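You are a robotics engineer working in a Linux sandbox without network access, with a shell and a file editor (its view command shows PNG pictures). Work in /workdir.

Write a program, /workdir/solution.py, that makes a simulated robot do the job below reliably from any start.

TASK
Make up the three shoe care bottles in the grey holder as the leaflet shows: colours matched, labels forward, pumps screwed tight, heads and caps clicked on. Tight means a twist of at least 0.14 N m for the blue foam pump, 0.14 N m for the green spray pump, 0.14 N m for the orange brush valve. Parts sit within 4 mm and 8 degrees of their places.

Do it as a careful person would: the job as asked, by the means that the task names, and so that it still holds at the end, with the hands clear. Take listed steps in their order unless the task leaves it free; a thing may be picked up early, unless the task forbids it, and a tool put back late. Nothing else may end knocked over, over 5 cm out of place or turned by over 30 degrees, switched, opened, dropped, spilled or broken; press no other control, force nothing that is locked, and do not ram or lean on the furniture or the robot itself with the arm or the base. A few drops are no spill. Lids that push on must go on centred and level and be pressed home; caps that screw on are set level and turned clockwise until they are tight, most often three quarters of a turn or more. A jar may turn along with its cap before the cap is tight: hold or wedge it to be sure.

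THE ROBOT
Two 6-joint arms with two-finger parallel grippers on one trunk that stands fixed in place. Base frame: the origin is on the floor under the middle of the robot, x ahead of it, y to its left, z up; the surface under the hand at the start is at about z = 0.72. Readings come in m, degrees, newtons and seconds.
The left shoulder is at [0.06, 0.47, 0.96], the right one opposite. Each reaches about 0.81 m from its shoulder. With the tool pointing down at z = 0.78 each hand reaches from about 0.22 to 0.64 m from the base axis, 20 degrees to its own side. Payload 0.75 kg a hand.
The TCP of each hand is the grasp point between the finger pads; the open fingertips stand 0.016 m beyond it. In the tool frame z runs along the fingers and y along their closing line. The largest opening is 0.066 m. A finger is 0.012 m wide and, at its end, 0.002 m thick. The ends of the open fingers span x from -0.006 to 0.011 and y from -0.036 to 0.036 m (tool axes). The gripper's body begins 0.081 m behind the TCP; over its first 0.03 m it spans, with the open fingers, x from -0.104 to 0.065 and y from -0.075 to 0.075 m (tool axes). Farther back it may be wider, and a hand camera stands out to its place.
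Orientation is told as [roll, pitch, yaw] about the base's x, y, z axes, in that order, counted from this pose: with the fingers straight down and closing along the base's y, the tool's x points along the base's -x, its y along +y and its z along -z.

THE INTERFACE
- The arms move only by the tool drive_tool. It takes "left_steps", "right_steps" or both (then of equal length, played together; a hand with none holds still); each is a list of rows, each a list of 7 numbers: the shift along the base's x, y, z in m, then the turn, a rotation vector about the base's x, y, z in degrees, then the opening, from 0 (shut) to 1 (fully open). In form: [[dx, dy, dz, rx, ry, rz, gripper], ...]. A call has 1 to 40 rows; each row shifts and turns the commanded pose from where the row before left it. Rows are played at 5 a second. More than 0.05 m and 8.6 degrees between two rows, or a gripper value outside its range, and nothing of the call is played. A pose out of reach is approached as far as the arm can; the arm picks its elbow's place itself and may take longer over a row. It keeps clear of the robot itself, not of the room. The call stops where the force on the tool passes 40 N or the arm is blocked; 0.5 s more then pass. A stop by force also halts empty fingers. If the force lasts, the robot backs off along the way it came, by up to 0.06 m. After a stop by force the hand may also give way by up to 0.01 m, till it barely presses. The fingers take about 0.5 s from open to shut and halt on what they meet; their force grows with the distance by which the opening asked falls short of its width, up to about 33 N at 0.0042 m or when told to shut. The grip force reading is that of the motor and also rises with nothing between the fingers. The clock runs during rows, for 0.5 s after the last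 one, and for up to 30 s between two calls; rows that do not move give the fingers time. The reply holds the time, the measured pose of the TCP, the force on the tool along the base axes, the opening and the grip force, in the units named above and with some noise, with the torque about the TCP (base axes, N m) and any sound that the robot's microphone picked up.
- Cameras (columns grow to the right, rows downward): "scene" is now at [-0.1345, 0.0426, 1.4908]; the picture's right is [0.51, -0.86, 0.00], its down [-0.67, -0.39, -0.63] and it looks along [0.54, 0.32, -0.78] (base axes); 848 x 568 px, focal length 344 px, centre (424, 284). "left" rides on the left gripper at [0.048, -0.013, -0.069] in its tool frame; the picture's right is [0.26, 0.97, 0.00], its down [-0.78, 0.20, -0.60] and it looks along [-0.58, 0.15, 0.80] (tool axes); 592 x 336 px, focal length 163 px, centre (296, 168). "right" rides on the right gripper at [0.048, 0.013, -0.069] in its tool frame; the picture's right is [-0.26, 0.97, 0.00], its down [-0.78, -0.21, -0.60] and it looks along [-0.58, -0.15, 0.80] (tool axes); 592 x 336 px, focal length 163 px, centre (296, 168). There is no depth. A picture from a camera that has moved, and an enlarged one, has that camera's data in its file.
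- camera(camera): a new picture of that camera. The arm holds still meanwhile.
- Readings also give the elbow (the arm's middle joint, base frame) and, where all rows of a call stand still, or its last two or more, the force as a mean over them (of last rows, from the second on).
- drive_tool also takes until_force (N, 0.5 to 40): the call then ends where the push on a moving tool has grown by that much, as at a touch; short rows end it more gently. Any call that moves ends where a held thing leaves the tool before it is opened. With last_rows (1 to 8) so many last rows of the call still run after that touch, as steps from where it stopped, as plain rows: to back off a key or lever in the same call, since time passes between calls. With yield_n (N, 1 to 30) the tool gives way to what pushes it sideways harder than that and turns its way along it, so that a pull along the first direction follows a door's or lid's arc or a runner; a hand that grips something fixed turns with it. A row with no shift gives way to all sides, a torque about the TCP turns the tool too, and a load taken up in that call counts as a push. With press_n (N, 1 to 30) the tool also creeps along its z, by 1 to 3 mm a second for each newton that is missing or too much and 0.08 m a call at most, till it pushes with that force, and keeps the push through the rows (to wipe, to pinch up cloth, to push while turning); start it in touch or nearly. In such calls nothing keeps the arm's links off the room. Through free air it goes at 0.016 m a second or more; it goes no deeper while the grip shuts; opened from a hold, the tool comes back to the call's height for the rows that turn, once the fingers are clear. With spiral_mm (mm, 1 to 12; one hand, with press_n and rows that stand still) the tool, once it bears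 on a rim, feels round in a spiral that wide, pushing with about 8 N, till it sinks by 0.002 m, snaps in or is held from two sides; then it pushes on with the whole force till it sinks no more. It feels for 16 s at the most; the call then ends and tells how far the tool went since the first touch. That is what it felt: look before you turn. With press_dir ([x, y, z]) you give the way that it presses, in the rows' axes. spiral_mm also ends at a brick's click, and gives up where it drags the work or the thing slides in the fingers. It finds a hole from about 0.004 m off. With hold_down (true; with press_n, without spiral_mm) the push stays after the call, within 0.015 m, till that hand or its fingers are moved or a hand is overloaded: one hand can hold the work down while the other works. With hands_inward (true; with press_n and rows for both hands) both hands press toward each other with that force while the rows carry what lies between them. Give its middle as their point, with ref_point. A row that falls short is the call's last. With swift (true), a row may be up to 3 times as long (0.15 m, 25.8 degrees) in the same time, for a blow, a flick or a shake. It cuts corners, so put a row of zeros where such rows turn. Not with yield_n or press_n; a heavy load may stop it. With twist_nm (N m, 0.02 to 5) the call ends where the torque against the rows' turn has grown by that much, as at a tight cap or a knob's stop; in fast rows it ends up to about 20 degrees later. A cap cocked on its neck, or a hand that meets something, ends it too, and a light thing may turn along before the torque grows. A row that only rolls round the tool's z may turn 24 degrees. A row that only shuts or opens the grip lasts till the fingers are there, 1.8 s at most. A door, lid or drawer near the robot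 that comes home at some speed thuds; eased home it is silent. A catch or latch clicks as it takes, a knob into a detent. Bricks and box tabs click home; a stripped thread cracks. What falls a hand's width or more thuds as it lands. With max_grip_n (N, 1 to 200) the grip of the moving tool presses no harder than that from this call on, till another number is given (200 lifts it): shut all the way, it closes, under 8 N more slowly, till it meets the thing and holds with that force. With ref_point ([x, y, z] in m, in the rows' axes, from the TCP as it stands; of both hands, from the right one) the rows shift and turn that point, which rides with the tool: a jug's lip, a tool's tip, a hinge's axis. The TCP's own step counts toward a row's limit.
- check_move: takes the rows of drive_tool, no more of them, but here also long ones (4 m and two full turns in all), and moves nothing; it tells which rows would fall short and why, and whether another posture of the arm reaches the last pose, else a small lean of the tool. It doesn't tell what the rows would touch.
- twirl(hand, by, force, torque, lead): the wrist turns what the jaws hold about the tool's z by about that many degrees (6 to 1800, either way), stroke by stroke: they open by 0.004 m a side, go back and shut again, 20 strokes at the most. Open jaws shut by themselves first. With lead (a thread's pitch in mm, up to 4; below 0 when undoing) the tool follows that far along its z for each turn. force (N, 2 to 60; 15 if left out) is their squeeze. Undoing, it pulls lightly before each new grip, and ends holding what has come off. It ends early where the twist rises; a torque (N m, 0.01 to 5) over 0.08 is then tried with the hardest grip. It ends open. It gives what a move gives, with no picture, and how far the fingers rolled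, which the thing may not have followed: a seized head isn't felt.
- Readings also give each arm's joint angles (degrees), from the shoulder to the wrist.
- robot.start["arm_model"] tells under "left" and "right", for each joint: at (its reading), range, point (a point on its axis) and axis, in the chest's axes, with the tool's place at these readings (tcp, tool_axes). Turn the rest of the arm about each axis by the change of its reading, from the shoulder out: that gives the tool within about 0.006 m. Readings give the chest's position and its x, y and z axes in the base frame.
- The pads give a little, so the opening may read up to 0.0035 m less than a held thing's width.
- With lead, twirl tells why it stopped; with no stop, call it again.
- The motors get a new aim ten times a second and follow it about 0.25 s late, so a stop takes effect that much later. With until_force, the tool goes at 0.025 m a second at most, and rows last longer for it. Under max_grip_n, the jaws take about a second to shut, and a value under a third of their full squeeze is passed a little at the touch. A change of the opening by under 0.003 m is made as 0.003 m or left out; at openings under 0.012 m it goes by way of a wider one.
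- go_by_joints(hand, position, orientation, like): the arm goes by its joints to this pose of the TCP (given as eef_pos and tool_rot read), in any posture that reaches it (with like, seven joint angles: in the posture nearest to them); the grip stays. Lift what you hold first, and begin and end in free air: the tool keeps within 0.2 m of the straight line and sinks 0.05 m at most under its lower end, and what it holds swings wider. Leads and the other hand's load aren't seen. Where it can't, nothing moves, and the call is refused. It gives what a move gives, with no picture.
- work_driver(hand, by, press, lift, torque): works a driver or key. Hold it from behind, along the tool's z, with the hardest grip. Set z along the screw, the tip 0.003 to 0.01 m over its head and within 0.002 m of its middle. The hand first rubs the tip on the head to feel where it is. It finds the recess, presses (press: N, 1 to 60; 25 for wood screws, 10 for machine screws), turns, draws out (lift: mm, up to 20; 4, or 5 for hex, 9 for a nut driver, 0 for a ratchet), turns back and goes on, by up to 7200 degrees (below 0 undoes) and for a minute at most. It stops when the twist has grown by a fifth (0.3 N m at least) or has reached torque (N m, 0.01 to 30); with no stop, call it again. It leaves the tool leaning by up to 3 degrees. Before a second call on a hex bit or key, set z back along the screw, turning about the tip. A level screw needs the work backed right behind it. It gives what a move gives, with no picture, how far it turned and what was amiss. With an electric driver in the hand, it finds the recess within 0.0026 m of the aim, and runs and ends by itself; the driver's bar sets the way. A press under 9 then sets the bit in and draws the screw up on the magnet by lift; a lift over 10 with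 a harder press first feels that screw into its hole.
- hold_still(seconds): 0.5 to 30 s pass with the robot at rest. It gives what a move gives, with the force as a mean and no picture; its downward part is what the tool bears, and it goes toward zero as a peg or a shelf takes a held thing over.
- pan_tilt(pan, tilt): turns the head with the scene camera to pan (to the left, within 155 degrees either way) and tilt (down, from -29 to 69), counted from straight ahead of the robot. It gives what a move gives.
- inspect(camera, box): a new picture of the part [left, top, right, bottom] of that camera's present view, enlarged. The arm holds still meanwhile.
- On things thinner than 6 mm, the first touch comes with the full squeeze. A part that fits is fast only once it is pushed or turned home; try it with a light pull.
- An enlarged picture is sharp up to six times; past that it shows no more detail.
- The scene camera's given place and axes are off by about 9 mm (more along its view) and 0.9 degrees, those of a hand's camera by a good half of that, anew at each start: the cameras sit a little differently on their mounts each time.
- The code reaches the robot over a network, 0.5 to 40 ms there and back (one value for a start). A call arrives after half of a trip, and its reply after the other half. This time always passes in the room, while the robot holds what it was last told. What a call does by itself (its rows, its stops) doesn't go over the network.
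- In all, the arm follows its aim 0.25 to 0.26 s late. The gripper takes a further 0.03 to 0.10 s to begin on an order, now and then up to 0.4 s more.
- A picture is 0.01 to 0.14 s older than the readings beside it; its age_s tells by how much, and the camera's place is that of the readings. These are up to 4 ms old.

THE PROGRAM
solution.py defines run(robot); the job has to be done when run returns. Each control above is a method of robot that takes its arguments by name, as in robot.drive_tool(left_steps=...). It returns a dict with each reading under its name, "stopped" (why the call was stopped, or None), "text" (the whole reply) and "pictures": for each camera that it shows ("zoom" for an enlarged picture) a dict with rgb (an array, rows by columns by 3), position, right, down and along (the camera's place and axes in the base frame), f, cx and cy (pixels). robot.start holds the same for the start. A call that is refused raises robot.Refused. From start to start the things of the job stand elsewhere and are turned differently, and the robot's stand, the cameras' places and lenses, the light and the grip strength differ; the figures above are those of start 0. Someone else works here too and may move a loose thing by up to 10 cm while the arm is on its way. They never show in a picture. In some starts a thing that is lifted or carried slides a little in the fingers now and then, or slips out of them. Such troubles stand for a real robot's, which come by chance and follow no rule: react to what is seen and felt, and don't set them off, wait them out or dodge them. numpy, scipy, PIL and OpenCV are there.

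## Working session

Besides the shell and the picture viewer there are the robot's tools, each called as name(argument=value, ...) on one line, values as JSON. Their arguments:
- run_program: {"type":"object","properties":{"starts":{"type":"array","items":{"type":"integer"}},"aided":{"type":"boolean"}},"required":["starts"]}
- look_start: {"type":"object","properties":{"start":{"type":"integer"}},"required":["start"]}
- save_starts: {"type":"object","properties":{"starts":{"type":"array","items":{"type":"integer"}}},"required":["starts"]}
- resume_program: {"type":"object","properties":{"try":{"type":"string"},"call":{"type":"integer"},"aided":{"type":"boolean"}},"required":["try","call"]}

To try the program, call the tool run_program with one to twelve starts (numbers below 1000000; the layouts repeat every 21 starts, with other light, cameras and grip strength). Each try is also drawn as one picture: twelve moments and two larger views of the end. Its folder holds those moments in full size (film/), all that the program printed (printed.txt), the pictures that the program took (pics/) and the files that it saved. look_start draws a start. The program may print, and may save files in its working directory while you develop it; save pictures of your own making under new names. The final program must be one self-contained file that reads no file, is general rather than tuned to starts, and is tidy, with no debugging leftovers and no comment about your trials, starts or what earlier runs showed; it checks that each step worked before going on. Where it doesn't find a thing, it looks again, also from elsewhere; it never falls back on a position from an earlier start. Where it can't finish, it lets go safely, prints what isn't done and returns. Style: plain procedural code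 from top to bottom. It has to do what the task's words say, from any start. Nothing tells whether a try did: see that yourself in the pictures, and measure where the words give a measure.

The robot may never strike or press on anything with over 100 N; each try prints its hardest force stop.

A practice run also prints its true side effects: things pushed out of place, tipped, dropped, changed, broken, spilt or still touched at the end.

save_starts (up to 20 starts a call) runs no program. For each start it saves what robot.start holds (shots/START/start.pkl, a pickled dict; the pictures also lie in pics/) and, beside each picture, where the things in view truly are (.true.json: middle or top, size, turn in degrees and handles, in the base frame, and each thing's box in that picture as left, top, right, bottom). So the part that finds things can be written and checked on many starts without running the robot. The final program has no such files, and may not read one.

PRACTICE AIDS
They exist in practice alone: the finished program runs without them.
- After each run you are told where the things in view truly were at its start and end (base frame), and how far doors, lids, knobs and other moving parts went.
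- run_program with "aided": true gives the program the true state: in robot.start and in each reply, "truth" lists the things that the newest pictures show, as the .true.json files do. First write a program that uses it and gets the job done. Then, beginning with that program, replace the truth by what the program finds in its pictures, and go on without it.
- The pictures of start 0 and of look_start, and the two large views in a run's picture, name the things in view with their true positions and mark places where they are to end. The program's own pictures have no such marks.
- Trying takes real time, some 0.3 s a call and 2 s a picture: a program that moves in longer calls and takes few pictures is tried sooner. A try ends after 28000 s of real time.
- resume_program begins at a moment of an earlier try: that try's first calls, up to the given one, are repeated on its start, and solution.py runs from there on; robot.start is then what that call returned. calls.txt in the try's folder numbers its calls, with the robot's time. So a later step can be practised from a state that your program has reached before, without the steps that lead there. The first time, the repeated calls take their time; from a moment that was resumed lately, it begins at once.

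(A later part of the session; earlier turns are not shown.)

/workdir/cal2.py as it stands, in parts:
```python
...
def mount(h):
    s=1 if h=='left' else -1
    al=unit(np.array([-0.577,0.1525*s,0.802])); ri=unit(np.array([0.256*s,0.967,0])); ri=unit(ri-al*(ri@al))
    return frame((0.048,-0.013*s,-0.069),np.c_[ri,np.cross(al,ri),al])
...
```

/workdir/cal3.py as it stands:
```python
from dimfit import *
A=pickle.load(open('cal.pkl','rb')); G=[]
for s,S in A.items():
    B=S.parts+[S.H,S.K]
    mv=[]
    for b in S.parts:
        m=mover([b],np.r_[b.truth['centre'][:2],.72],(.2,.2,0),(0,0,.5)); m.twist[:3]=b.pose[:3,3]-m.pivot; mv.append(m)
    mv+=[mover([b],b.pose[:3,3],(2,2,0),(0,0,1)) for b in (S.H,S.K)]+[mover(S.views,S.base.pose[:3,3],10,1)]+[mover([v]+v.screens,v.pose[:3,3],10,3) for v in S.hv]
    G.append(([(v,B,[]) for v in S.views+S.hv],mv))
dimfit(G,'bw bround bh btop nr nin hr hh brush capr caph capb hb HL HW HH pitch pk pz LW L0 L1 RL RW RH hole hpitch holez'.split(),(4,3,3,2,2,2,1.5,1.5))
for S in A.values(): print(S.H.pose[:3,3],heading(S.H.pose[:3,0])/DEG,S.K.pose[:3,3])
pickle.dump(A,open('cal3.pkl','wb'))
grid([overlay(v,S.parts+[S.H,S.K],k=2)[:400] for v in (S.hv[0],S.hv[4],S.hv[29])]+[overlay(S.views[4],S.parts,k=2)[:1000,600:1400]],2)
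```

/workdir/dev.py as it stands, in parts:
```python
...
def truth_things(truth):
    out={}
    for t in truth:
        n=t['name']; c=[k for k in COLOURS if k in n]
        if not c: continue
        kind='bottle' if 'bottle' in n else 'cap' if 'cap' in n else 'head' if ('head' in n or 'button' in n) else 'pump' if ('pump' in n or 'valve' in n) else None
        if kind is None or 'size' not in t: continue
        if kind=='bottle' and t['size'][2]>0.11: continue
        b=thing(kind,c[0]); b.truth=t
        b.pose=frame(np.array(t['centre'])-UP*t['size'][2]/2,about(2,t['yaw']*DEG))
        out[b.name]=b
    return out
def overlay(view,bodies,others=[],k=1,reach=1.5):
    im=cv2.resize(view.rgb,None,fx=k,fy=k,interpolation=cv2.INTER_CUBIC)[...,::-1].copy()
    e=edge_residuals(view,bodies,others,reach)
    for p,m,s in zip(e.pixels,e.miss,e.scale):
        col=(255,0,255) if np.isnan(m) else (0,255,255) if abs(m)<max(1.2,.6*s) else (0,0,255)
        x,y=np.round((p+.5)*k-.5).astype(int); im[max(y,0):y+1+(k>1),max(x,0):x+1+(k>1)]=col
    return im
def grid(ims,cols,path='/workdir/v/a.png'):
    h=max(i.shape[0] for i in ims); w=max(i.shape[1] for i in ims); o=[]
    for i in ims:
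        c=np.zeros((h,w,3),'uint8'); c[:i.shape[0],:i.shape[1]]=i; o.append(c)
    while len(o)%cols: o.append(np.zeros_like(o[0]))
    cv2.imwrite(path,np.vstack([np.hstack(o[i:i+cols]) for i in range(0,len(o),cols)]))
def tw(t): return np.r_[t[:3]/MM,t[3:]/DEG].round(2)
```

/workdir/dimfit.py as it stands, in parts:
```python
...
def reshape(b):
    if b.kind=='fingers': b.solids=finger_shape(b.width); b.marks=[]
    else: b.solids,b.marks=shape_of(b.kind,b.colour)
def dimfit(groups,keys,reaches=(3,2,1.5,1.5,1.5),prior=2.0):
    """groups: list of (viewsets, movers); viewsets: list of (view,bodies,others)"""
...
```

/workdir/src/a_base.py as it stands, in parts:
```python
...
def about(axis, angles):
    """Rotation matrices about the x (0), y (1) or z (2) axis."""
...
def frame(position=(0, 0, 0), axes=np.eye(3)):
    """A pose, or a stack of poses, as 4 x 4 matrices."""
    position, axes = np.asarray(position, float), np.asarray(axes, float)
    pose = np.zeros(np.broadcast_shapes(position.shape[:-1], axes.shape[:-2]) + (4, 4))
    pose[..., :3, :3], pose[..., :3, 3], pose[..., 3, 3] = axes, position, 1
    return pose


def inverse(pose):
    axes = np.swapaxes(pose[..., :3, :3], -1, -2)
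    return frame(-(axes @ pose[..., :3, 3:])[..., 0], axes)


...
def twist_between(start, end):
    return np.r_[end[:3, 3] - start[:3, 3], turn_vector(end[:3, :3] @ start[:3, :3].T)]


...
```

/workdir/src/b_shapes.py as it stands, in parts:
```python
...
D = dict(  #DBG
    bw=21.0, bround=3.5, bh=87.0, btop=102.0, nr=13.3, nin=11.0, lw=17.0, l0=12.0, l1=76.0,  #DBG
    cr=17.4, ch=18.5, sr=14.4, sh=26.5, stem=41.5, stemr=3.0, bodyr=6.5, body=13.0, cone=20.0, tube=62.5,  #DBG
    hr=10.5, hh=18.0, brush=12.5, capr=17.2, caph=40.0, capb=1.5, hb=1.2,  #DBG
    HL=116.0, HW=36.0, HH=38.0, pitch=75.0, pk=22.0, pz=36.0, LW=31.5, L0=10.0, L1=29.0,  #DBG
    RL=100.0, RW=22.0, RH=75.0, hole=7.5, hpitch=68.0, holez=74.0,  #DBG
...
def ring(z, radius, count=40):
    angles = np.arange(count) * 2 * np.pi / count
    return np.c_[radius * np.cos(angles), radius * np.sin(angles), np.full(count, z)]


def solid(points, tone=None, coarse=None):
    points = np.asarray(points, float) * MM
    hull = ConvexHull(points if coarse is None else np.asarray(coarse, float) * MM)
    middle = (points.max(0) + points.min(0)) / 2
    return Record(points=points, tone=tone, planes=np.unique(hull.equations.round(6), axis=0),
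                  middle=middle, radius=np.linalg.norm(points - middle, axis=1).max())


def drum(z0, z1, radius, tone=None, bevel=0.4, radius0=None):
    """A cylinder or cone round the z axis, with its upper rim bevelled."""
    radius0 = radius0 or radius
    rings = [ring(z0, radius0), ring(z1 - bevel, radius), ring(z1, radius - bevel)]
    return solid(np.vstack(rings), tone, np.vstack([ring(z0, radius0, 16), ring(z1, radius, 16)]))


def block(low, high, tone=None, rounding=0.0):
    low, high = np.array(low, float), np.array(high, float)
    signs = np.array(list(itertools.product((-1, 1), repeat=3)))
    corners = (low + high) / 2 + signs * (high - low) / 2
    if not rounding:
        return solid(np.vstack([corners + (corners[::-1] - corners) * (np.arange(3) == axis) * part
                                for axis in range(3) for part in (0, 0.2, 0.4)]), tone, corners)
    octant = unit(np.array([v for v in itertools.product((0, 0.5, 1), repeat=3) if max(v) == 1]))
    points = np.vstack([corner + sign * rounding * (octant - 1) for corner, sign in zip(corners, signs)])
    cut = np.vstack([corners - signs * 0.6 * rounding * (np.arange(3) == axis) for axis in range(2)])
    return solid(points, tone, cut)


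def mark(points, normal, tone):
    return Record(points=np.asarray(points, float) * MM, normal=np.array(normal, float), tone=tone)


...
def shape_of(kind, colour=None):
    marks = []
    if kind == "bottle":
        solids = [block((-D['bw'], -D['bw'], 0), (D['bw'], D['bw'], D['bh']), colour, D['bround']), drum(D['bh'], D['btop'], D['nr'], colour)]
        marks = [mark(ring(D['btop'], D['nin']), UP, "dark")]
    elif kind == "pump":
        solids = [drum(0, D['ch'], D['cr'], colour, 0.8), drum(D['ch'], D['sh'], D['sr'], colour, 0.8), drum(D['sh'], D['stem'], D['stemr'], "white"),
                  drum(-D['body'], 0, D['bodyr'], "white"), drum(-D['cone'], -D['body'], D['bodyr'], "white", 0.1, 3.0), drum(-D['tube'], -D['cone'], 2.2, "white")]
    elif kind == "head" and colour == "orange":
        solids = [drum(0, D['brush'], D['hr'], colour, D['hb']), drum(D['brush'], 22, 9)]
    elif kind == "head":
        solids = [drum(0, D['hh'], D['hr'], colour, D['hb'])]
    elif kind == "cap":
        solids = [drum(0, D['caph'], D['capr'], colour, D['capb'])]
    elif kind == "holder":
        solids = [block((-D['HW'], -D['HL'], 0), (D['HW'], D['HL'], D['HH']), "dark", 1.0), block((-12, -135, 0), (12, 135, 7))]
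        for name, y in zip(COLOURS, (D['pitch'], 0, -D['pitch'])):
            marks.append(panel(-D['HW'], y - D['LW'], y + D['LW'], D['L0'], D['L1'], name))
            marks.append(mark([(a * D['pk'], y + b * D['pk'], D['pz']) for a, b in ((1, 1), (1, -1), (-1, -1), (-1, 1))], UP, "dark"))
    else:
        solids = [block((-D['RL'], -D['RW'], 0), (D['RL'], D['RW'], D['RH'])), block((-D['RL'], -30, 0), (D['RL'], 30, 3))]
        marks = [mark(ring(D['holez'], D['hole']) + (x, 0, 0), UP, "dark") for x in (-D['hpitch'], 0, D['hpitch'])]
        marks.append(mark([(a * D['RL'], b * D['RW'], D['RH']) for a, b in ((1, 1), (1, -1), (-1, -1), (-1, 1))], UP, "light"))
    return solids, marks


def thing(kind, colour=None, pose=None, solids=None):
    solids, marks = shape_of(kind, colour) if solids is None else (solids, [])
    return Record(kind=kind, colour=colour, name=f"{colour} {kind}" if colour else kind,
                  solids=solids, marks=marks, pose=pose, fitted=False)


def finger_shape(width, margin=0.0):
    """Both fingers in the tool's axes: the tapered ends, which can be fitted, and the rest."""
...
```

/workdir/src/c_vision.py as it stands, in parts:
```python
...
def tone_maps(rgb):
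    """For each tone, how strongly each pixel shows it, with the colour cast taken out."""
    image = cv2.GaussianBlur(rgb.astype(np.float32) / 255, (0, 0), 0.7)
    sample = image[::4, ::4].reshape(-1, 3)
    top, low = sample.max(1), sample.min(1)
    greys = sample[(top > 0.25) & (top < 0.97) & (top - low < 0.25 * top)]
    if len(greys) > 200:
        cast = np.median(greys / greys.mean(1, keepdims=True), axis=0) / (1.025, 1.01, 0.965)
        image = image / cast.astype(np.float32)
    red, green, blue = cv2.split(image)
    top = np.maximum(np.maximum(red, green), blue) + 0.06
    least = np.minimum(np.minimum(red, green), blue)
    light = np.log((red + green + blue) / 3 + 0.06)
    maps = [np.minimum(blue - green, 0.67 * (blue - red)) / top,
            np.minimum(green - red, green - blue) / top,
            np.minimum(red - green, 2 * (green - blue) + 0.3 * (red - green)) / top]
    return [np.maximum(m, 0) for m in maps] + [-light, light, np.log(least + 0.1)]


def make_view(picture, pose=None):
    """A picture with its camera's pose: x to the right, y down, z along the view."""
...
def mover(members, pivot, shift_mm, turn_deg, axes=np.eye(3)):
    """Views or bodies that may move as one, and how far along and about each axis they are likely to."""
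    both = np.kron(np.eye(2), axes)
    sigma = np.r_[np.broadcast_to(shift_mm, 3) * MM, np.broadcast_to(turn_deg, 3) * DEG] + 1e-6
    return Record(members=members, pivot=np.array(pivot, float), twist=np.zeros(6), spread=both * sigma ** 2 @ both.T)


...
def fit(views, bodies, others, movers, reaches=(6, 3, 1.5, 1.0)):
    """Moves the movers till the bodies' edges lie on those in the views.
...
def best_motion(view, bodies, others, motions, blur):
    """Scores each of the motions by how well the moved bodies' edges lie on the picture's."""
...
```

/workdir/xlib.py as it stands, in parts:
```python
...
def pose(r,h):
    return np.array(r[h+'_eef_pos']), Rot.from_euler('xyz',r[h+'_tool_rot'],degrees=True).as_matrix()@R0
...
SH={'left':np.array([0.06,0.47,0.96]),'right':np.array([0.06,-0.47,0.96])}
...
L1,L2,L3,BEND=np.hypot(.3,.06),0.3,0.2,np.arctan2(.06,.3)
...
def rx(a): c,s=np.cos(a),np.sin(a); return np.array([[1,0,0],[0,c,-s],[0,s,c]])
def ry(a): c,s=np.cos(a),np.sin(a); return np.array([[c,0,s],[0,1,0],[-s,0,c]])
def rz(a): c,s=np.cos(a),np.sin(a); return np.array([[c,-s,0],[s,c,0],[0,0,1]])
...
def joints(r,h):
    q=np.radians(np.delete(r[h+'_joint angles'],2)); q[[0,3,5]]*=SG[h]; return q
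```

View /workdir/v/a.png

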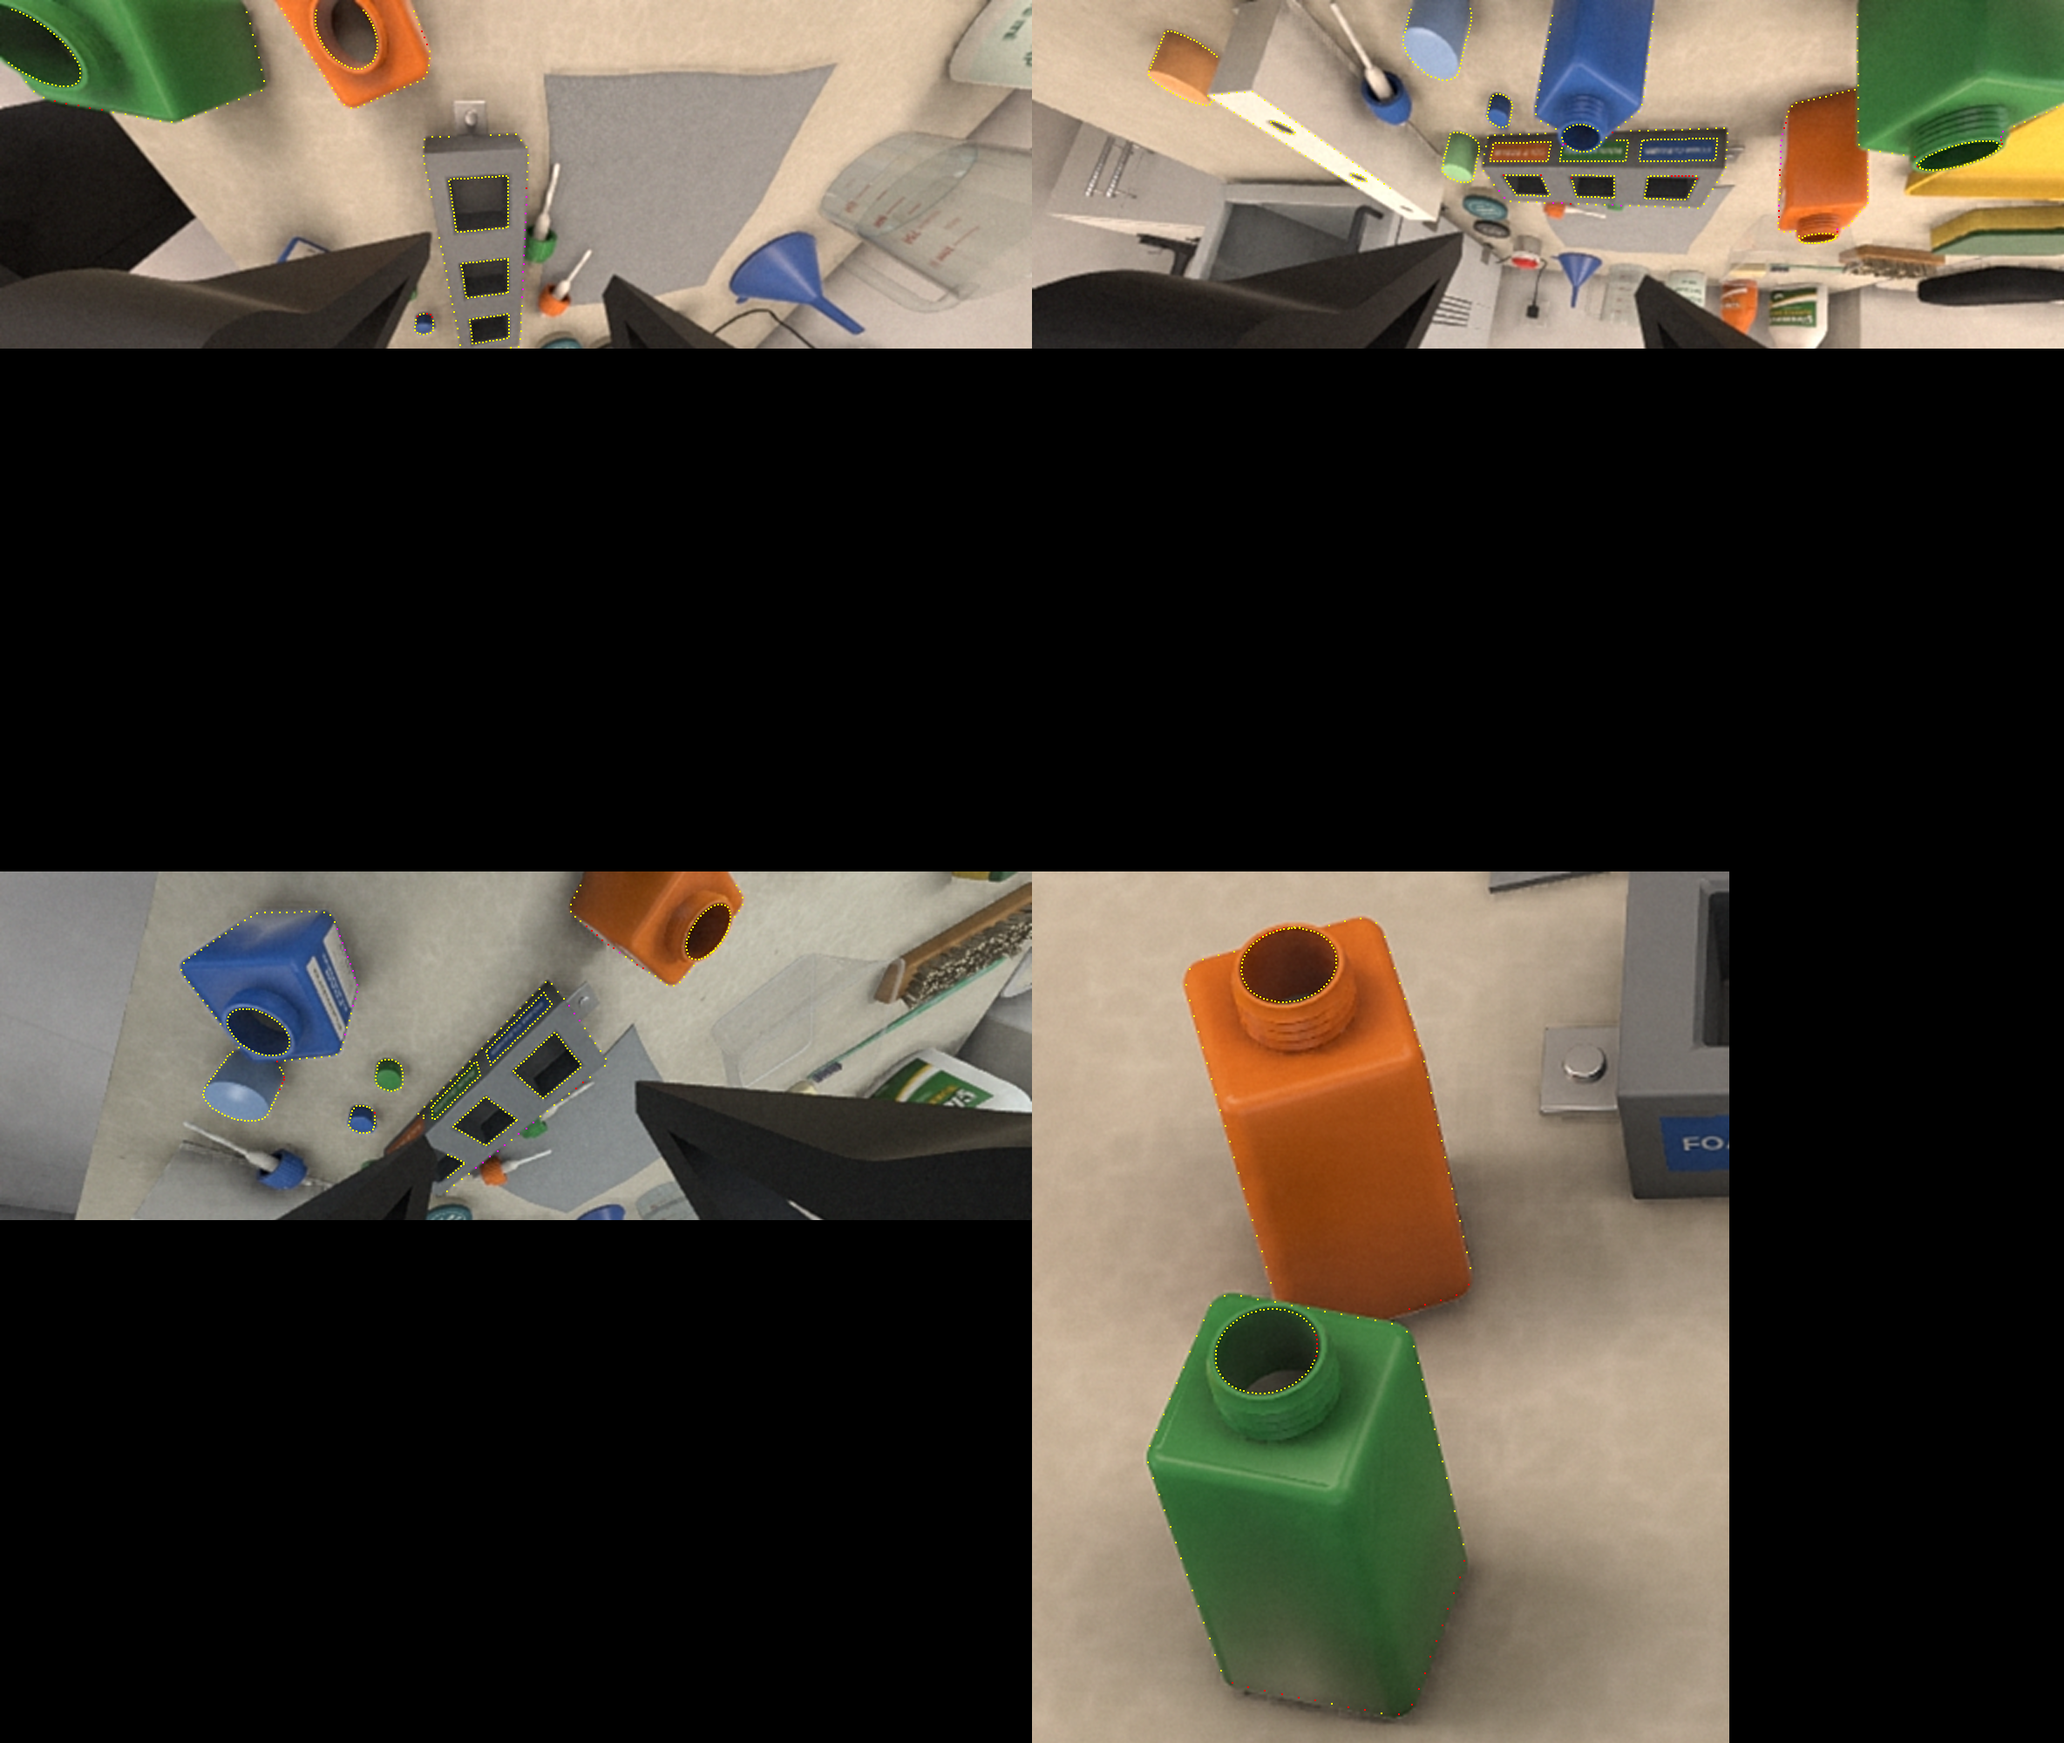

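```bash
cd /workdir; python3 - <<'E'
s=open('src/c_vision.py').read()
s=s.replace("    top = np.maximum(np.maximum(red, green), blue) + 0.06\n","    top = cv2.GaussianBlur(np.maximum(np.maximum(red, green), blue), (0, 0), 5) + 0.06\n")
s=s.replace("light = np.log((red + green + blue) / 3 + 0.06)","light = (red + green + blue) / 3 / top")
s=s.replace("np.log(least + 0.1)]","least / top]")
open('src/c_vision.py','w').write(s)
s=open('src/b_shapes.py').read()
a=s.index("def block("); b=s.index("def mark(")
s=s[:a]+'''def block(low, high, tone=None):
    corners = np.array(list(itertools.product(*zip(low, high))), float)
    edges = [corners + (corners[::-1] - corners) * (np.arange(3) == axis) * part
             for axis in range(3) for part in (0, 0.2, 0.4)]
    return solid(np.vstack(edges), tone, corners)


def rounded_square(z, half, rounding, count=24):
    points = ring(z, rounding, count) @ about(2, np.pi / count)
    return points + np.sign(points) * (half - rounding, half - rounding, 0)


'''+s[b:]
s=s.replace("""        solids = [block((-D['bw'], -D['bw'], 0), (D['bw'], D['bw'], D['bh']), colour, D['bround']), drum(D['bh'], D['btop'], D['nr'], colour)]
""","""        rings = [rounded_square(z, half, D['bround']) for z, half in ((0, D['bw']-D['bb']), (D['bb'], D['bw']), (D['bh']-D['bt'], D['bw']), (D['bh'], D['bw']-D['bt']))]
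        coarse = [rounded_square(z, 21, 4, 8) for z in (0, D['bh'])]
        solids = [solid(np.vstack(rings), colour, np.vstack(coarse)), drum(D['bh'], D['btop'], D['nr'], colour, D['nb'])]
""")
s=s.replace("""block((-D['HW'], -D['HL'], 0), (D['HW'], D['HL'], D['HH']), "dark", 1.0)""","""block((-D['HW'], -D['HL'], 0), (D['HB'], D['HL'], D['HH']), "dark")""")
s=s.replace("bw=21.0, bround=3.5, bh=87.0, btop=102.0, nr=13.3, nin=11.0","bw=21.0, bround=4.0, bb=0.5, bt=1.5, nb=1.0, bh=88.5, btop=102.0, nr=12.0, nin=9.5")
s=s.replace("HL=116.0, HW=36.0, HH=38.0, pitch=75.0, pk=22.0, pz=36.0, LW=31.5, L0=10.0, L1=29.0","HL=115.0, HW=36.0, HB=36.0, HH=40.0, pitch=75.0, pk=21.5, pz=37.7, LW=31.5, L0=10.3, L1=31.6")
open('src/b_shapes.py','w').write(s)
s=open('dev.py').read()
s=s.replace("t['yaw']*DEG","(t['yaw']+90)*DEG")
open('dev.py','w').write(s)
s=open('cal3.py').read()
s=s.replace("A=pickle.load(open('cal.pkl','rb')); G=[]","""A=pickle.load(open('cal3.pkl','rb')); G=[]
for S in A.values():
    for v in S.views+S.hv: v.maps=tone_maps(v.rgb)
    for b in S.parts+[S.H,S.K]: reshape(b)""").replace("bw bround bh","bw bround bb bt HB bh").replace("(4,3,3,2,2,2,1.5,1.5)","(2,2,1.5,1.5,1.5)").replace("open('cal3.pkl','wb')","open('cal4.pkl','wb')").replace(" nr nin"," nin").replace("capb hb ","").replace(" brush "," brush nr ")
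open('cal3.py','w').write(s)
E
time python3 cal3.py
cat > cal5.py <<'E'
from dev import *
import xlib
from cal2 import mount
from scipy.optimize import least_squares
A=pickle.load(open('cal4.pkl','rb'))
def chain(h,q):
    R1=xlib.rz(q[0]); s=xlib.SH[h]; e=s+R1@xlib.ry(q[1]+xlib.BEND)@[0,0,xlib.L1]; F=R1@xlib.ry(q[1]+q[2]-np.pi/2); w=e+F[:,0]*.3
    G=F@xlib.rx(q[3]); T=G@xlib.ry(q[4]); tcp=w+T[:,0]*.2
    return np.array([s,s,e,w,w,w]),np.array([UP,R1[:,1],R1[:,1],F[:,0],G[:,1],T[:,0]]),e,w,tcp,T@xlib.rx(q[5])@xlib.TT
def grav(h,q):
    P,Ax,e,w,tcp,R=chain(h,q); s=P[0]
    masses=[((s+e)/2,.8,2),((e+w)/2,.75,3),(w+R[:,2]*.085-R[:,0]*0.012,.75,6)]
    return np.array([sum(m*9.81*np.cross(c-P[j],-UP)@Ax[j] for c,m,top in masses if j<top) for j in range(6)])
if __name__=='__main__':
  for s,S in A.items():
    for h in ('left','right'):
        V=[v for v in S.hv if v.h==h]; rows=[];ys=[];W=[];G=[]
        for v in V:
            r=fit([v],S.parts+[S.H,S.K],[],[mover([v]+v.screens,v.pose[:3,3],15,4)],(1.5,))
            q=xlib.joints(v.r,h); P,Ax,e,w,tcp,R=chain(h,q); c=v.read[:3,3]
            J=np.c_[np.cross(Ax,c-P),Ax].T; g=grav(h,q); G.append(g); v.J=J
            rows.append(np.c_[J,np.kron(np.eye(2),R),J*g,J*np.tanh(g/np.array([1,.1,.1,.03,.03,.02]))]); ys.append(twist_between(v.read,v.pose)); W.append(np.linalg.cholesky(np.linalg.inv(r.spread+np.diag([.3*MM]*3+[.08*DEG]*3)**2)).T)
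        for name,sig in (('off',[2*DEG]*6+[5*MM]*3+[.6*DEG]*3+[1e-9]*12),('sag',[2*DEG]*6+[5*MM]*3+[.6*DEG]*3+[3*DEG]*6+[1e-9]*6),('all',[2*DEG]*6+[5*MM]*3+[.6*DEG]*3+[3*DEG]*6+[1*DEG]*6)):
            X=np.vstack([w@r for w,r in zip(W,rows)]); y=np.concatenate([w@t for w,t in zip(W,ys)])
            p=np.linalg.solve(X.T@X+np.diag(1/np.array(sig)**2),X.T@y)
            res=np.array([t-r@p for t,r in zip(ys,rows)])
            print(s,h,name,'chi',np.sqrt(np.mean((y-X@p)**2)).round(2),tw(res.std(0)),*(['off',(p[:6]/DEG).round(1),'mount',tw(p[6:12]).round(1),'sag',(p[13:18]/DEG).round(2)] if name=='sag' else ['bl',(p[19:]/DEG).round(2)] if name=='all' else []))
E
python3 cal5.py
```

```text
med 0.356 step 1.93
med 0.259 step 1.12
med 0.253 step 0.28
med 0.249 step 0.11
med 0.248 step 0.06
bw=20.75(0.02), bround=4.91(0.09), bb=1.79(0.09), bt=1.40(0.28), HB=36.35(0.08), bh=86.21(0.27), btop=101.24(0.07), nin=9.62(0.01), hr=10.09(0.02), hh=16.82(0.09), brush=15.34(0.59), nr=11.53(0.03), capr=16.94(0.01), caph=39.51(0.06), HL=114.67(0.04), HW=35.49(0.04), HH=38.41(0.10), pitch=75.07(0.02), pk=21.66(0.01), pz=37.42(0.05), LW=31.25(0.03), L0=9.95(0.04), L1=30.70(0.04), RL=99.96(0.06), RW=21.92(0.02), RH=74.58(0.07), hole=7.26(0.02), hpitch=68.03(0.04), holez=73.89(0.07)
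[ 0.468  -0.0201  0.72  ] 0.02341552301083919 [ 0.3953 -0.2452  0.72  ]
[ 0.5177 -0.02    0.72  ] -0.011965409079230235 [ 0.4447 -0.2449  0.72  ]
[ 0.4677 -0.02    0.72  ] -0.018391776554158534 [ 0.3947 -0.2449  0.72  ]
[ 0.468  -0.0201  0.72  ] 0.031922321918649826 [ 0.3954 -0.2452  0.72  ]
real	0m49.610s
user	1m31.522s
sys	0m2.215s
Traceback (most recent call last):
  File "/workdir/cal5.py", line 20, in <module>
    q=xlib.joints(v.r,h); P,Ax,e,w,tcp,R=chain(h,q); c=v.read[:3,3]
  File "/workdir/xlib.py", line 53, in joints
    q=np.radians(np.delete(r[h+'_joint angles'],2)); q[[0,3,5]]*=SG[h]; return q
                           ~^^^^^^^^^^^^^^^^^^^
KeyError: 'left_joint angles'
```

```bash
cd /workdir; sed -i "s/q=xlib.joints(v.r,h); P,Ax/T=v.read@inverse(mount(h)); q=xlib.ik(h,T[:3,3],T[:3,:3]); P,Ax/" cal5.py
sed -i "s/^A=pickle.load(open('cal4.pkl','rb'))/A=pickle.load(open('cal4.pkl','rb'))/" cal5.py; python3 cal5.py
```

```text
1 left off chi 1.05 [1.3  0.67 0.65 0.1  0.28 0.1 ]
1 left sag chi 0.77 [1.19 0.6  0.48 0.11 0.27 0.09] off [-0.8  0.9  1.4  2.9  0.4 -0.9] mount [-8.2 -0.1 -1.6  0.2  0.3 -0. ] sag [-0.05 -0.56 -0.44  0.54 -0.17]
1 left all chi 0.76 [1.19 0.59 0.49 0.11 0.27 0.09] bl [ 0.18  0.31 -0.   -0.05 -0.01]
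1 right off chi 0.78 [0.56 0.63 0.84 0.11 0.11 0.06]
1 right sag chi 0.66 [0.61 0.51 0.72 0.11 0.11 0.04] off [ 0.3  0.1  1.8 -1.2 -0.4  1.5] mount [ 7.6 -1.   6.6 -0.1 -0.5  0.2] sag [ 0.02 -0.49 -0.23  0.04 -0.82]
1 right all chi 0.66 [0.61 0.51 0.72 0.11 0.11 0.04] bl [ 0.03  0.36 -0.   -0.   -0.03]
3 left off chi 0.98 [1.05 0.9  0.85 0.12 0.3  0.08]
3 left sag chi 0.8 [0.98 0.85 0.81 0.13 0.27 0.07] off [ 0.8  0.3  2.3 -1.   1.7  1.1] mount [-5.   2.9  0.3 -0.7  0.4  0.1] sag [-0.02 -0.79 -0.21  0.73  1.4 ]
3 left all chi 0.8 [0.98 0.85 0.81 0.13 0.27 0.07] bl [ 0.05  0.48 -0.    0.18  0.06]
3 right off chi 0.9 [0.86 0.7  0.73 0.14 0.18 0.06]
3 right sag chi 0.73 [0.87 0.68 0.62 0.13 0.2  0.06] off [-1.1 -1.1  0.7  3.2 -0.1 -1.9] mount [ 4.5 -0.4 -0.4  0.2 -0.5 -0.2] sag [ 0.06 -0.02  0.52 -0.01 -0.59]
3 right all chi 0.73 [0.87 0.67 0.62 0.13 0.2  0.05] bl [-0.22  0.15 -0.02 -0.   -0.01]
9 left off chi 1.5 [1.12 1.24 1.51 0.27 0.24 0.11]
9 left sag chi 1.08 [1.09 1.   1.33 0.25 0.24 0.11] off [-1.1  1.5  2.2  3.9  0.6  0.8] mount [-8.7  2.9  1.8 -0.3  0.5  0.1] sag [-0.07 -0.93 -0.71  0.83  1.38]
9 left all chi 1.05 [1.09 0.95 1.33 0.25 0.24 0.1 ] bl [ 0.29  0.5   0.04 -0.15  0.01]
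9 right off chi 1.12 [0.93 0.93 0.74 0.2  0.21 0.1 ]
9 right sag chi 1.0 [0.91 0.94 0.63 0.19 0.2  0.1 ] off [-0.4  0.3 -1.4  0.4  1.3 -3.5] mount [-8.6  3.2 -1.1 -0.5  0.4 -0.4] sag [-0.06  0.35  0.2   0.26 -0.71]
9 right all chi 0.98 [0.91 0.93 0.64 0.19 0.19 0.1 ] bl [ 0.06 -0.28 -0.07  0.   -0.06]
22 left off chi 1.18 [1.69 1.12 0.87 0.15 0.34 0.11]
22 left sag chi 0.95 [1.6  1.07 0.71 0.17 0.34 0.1 ] off [-0.7  1.   1.3  2.8  0.5 -0.2] mount [ 5.8 -3.2 -2.7 -0.  -0.   0. ] sag [-0.05 -0.55 -0.3   0.5   0.34]
22 left all chi 0.94 [1.6  1.06 0.71 0.17 0.34 0.1 ] bl [ 0.2   0.27  0.04 -0.01 -0.  ]
22 right off chi 0.86 [0.54 0.75 0.66 0.1  0.1  0.06]
22 right sag chi 0.72 [0.49 0.64 0.53 0.11 0.09 0.04] off [ 0.3  0.4  1.6 -1.3 -0.3  1. ] mount [-1.3 -4.5  5.8  0.2 -0.4  0.1] sag [ 0.   -0.49 -0.35  0.1  -0.02]
22 right all chi 0.71 [0.49 0.64 0.53 0.11 0.09 0.04] bl [ 0.07  0.33 -0.    0.01 -0.04]
```

```bash
cd /workdir
cat > cal6.py <<'E'
from dimfit import *
from cal2 import mount
D.update(fx0=-3.5,fx1=6.5,fs0=0.33,fs1=0.33)
def fit_fingers(pic,h,width):
    v=make_view(pic,mount(h)); F=thing('fingers',pose=frame(),solids=finger_shape(width)); F.width=width
    for span,step,blur in ((14,2,3),(4,1,2)):
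        g=np.arange(-span,span+.1,step)*MM
        M=frame(np.array(list(itertools.product(g,g,g))))
        m=M[best_motion(v,[F],[],M,blur).argmax()]; v.pose=inverse(m)@v.pose
    mv=mover([v],v.pose[:3,3],5,.4)
    r=fit([v],[F],[],[mv],(3,2,1.5,1))
    return v,F,r
if __name__=='__main__':
    G=[];ims=[]
    for s in range(20):
        d=pickle.load(open(f'shots/{s}/start.pkl','rb'))
        for h in ('left','right'):
            v,F,r=fit_fingers(d['pictures'][h],h,0.066); v.h=h
            mv=mover([v],mount(h)[:3,3],5,.4); mv.twist=twist_between(mount(h),v.pose)
            G.append(([(v,[F],[])],[mv]))
    dimfit(G,'fx0 fx1 ft fs0 fs1 fst'.split(),(3,3,2,2,1.5,1.5,1))
    T=np.array([tw(g[1][0].twist) for g in G]); print(T[::2].mean(0),T[1::2].mean(0),T.std(0))
    print([round(float(fit([g[0][0][0]],g[0][0][1],[],g[1],(1,)).share[0]),2) for g in G])
    grid([overlay(g[0][0][0],g[0][0][1],k=2)[130:560,250:950] for g in G[:6]],2)
E
time python3 cal6.py
```

```text
med 1.443 step 4.12
med 0.502 step 0.58
med 0.267 step 0.79
med 0.228 step 0.27
med 0.214 step 0.53
med 0.21 step 0.46
med 0.246 step 1.41
fx0=0.07(0.75), fx1=10.16(0.70), ft=-1.06(0.20), fs0=0.25(0.01), fs1=0.22(0.01), fst=0.40(0.02)
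[-0.647   0.1285  1.87    0.0875  0.002  -0.0405] [ 0.1805 -0.422   1.65   -0.0705  0.0055  0.018 ] [4.1138 3.5559 5.4961 0.1385 0.0869 0.1904]
[0.83, 0.91, 0.51, 0.96, 0.97, 0.92, 0.87, 0.97, 0.86, 0.55, 0.92, 0.88, 0.63, 0.85, 0.92, 0.84, 0.91, 0.87, 0.5, 0.91, 0.92, 0.9, 0.93, 0.94, 0.87, 0.86, 0.85, 0.95, 0.94, 0.84, 0.82, 0.6, 0.49, 0.66, 0.9, 0.89, 0.46, 0.63, 0.89, 0.9]
real	0m3.859s
user	0m3.729s
sys	0m0.389s
```

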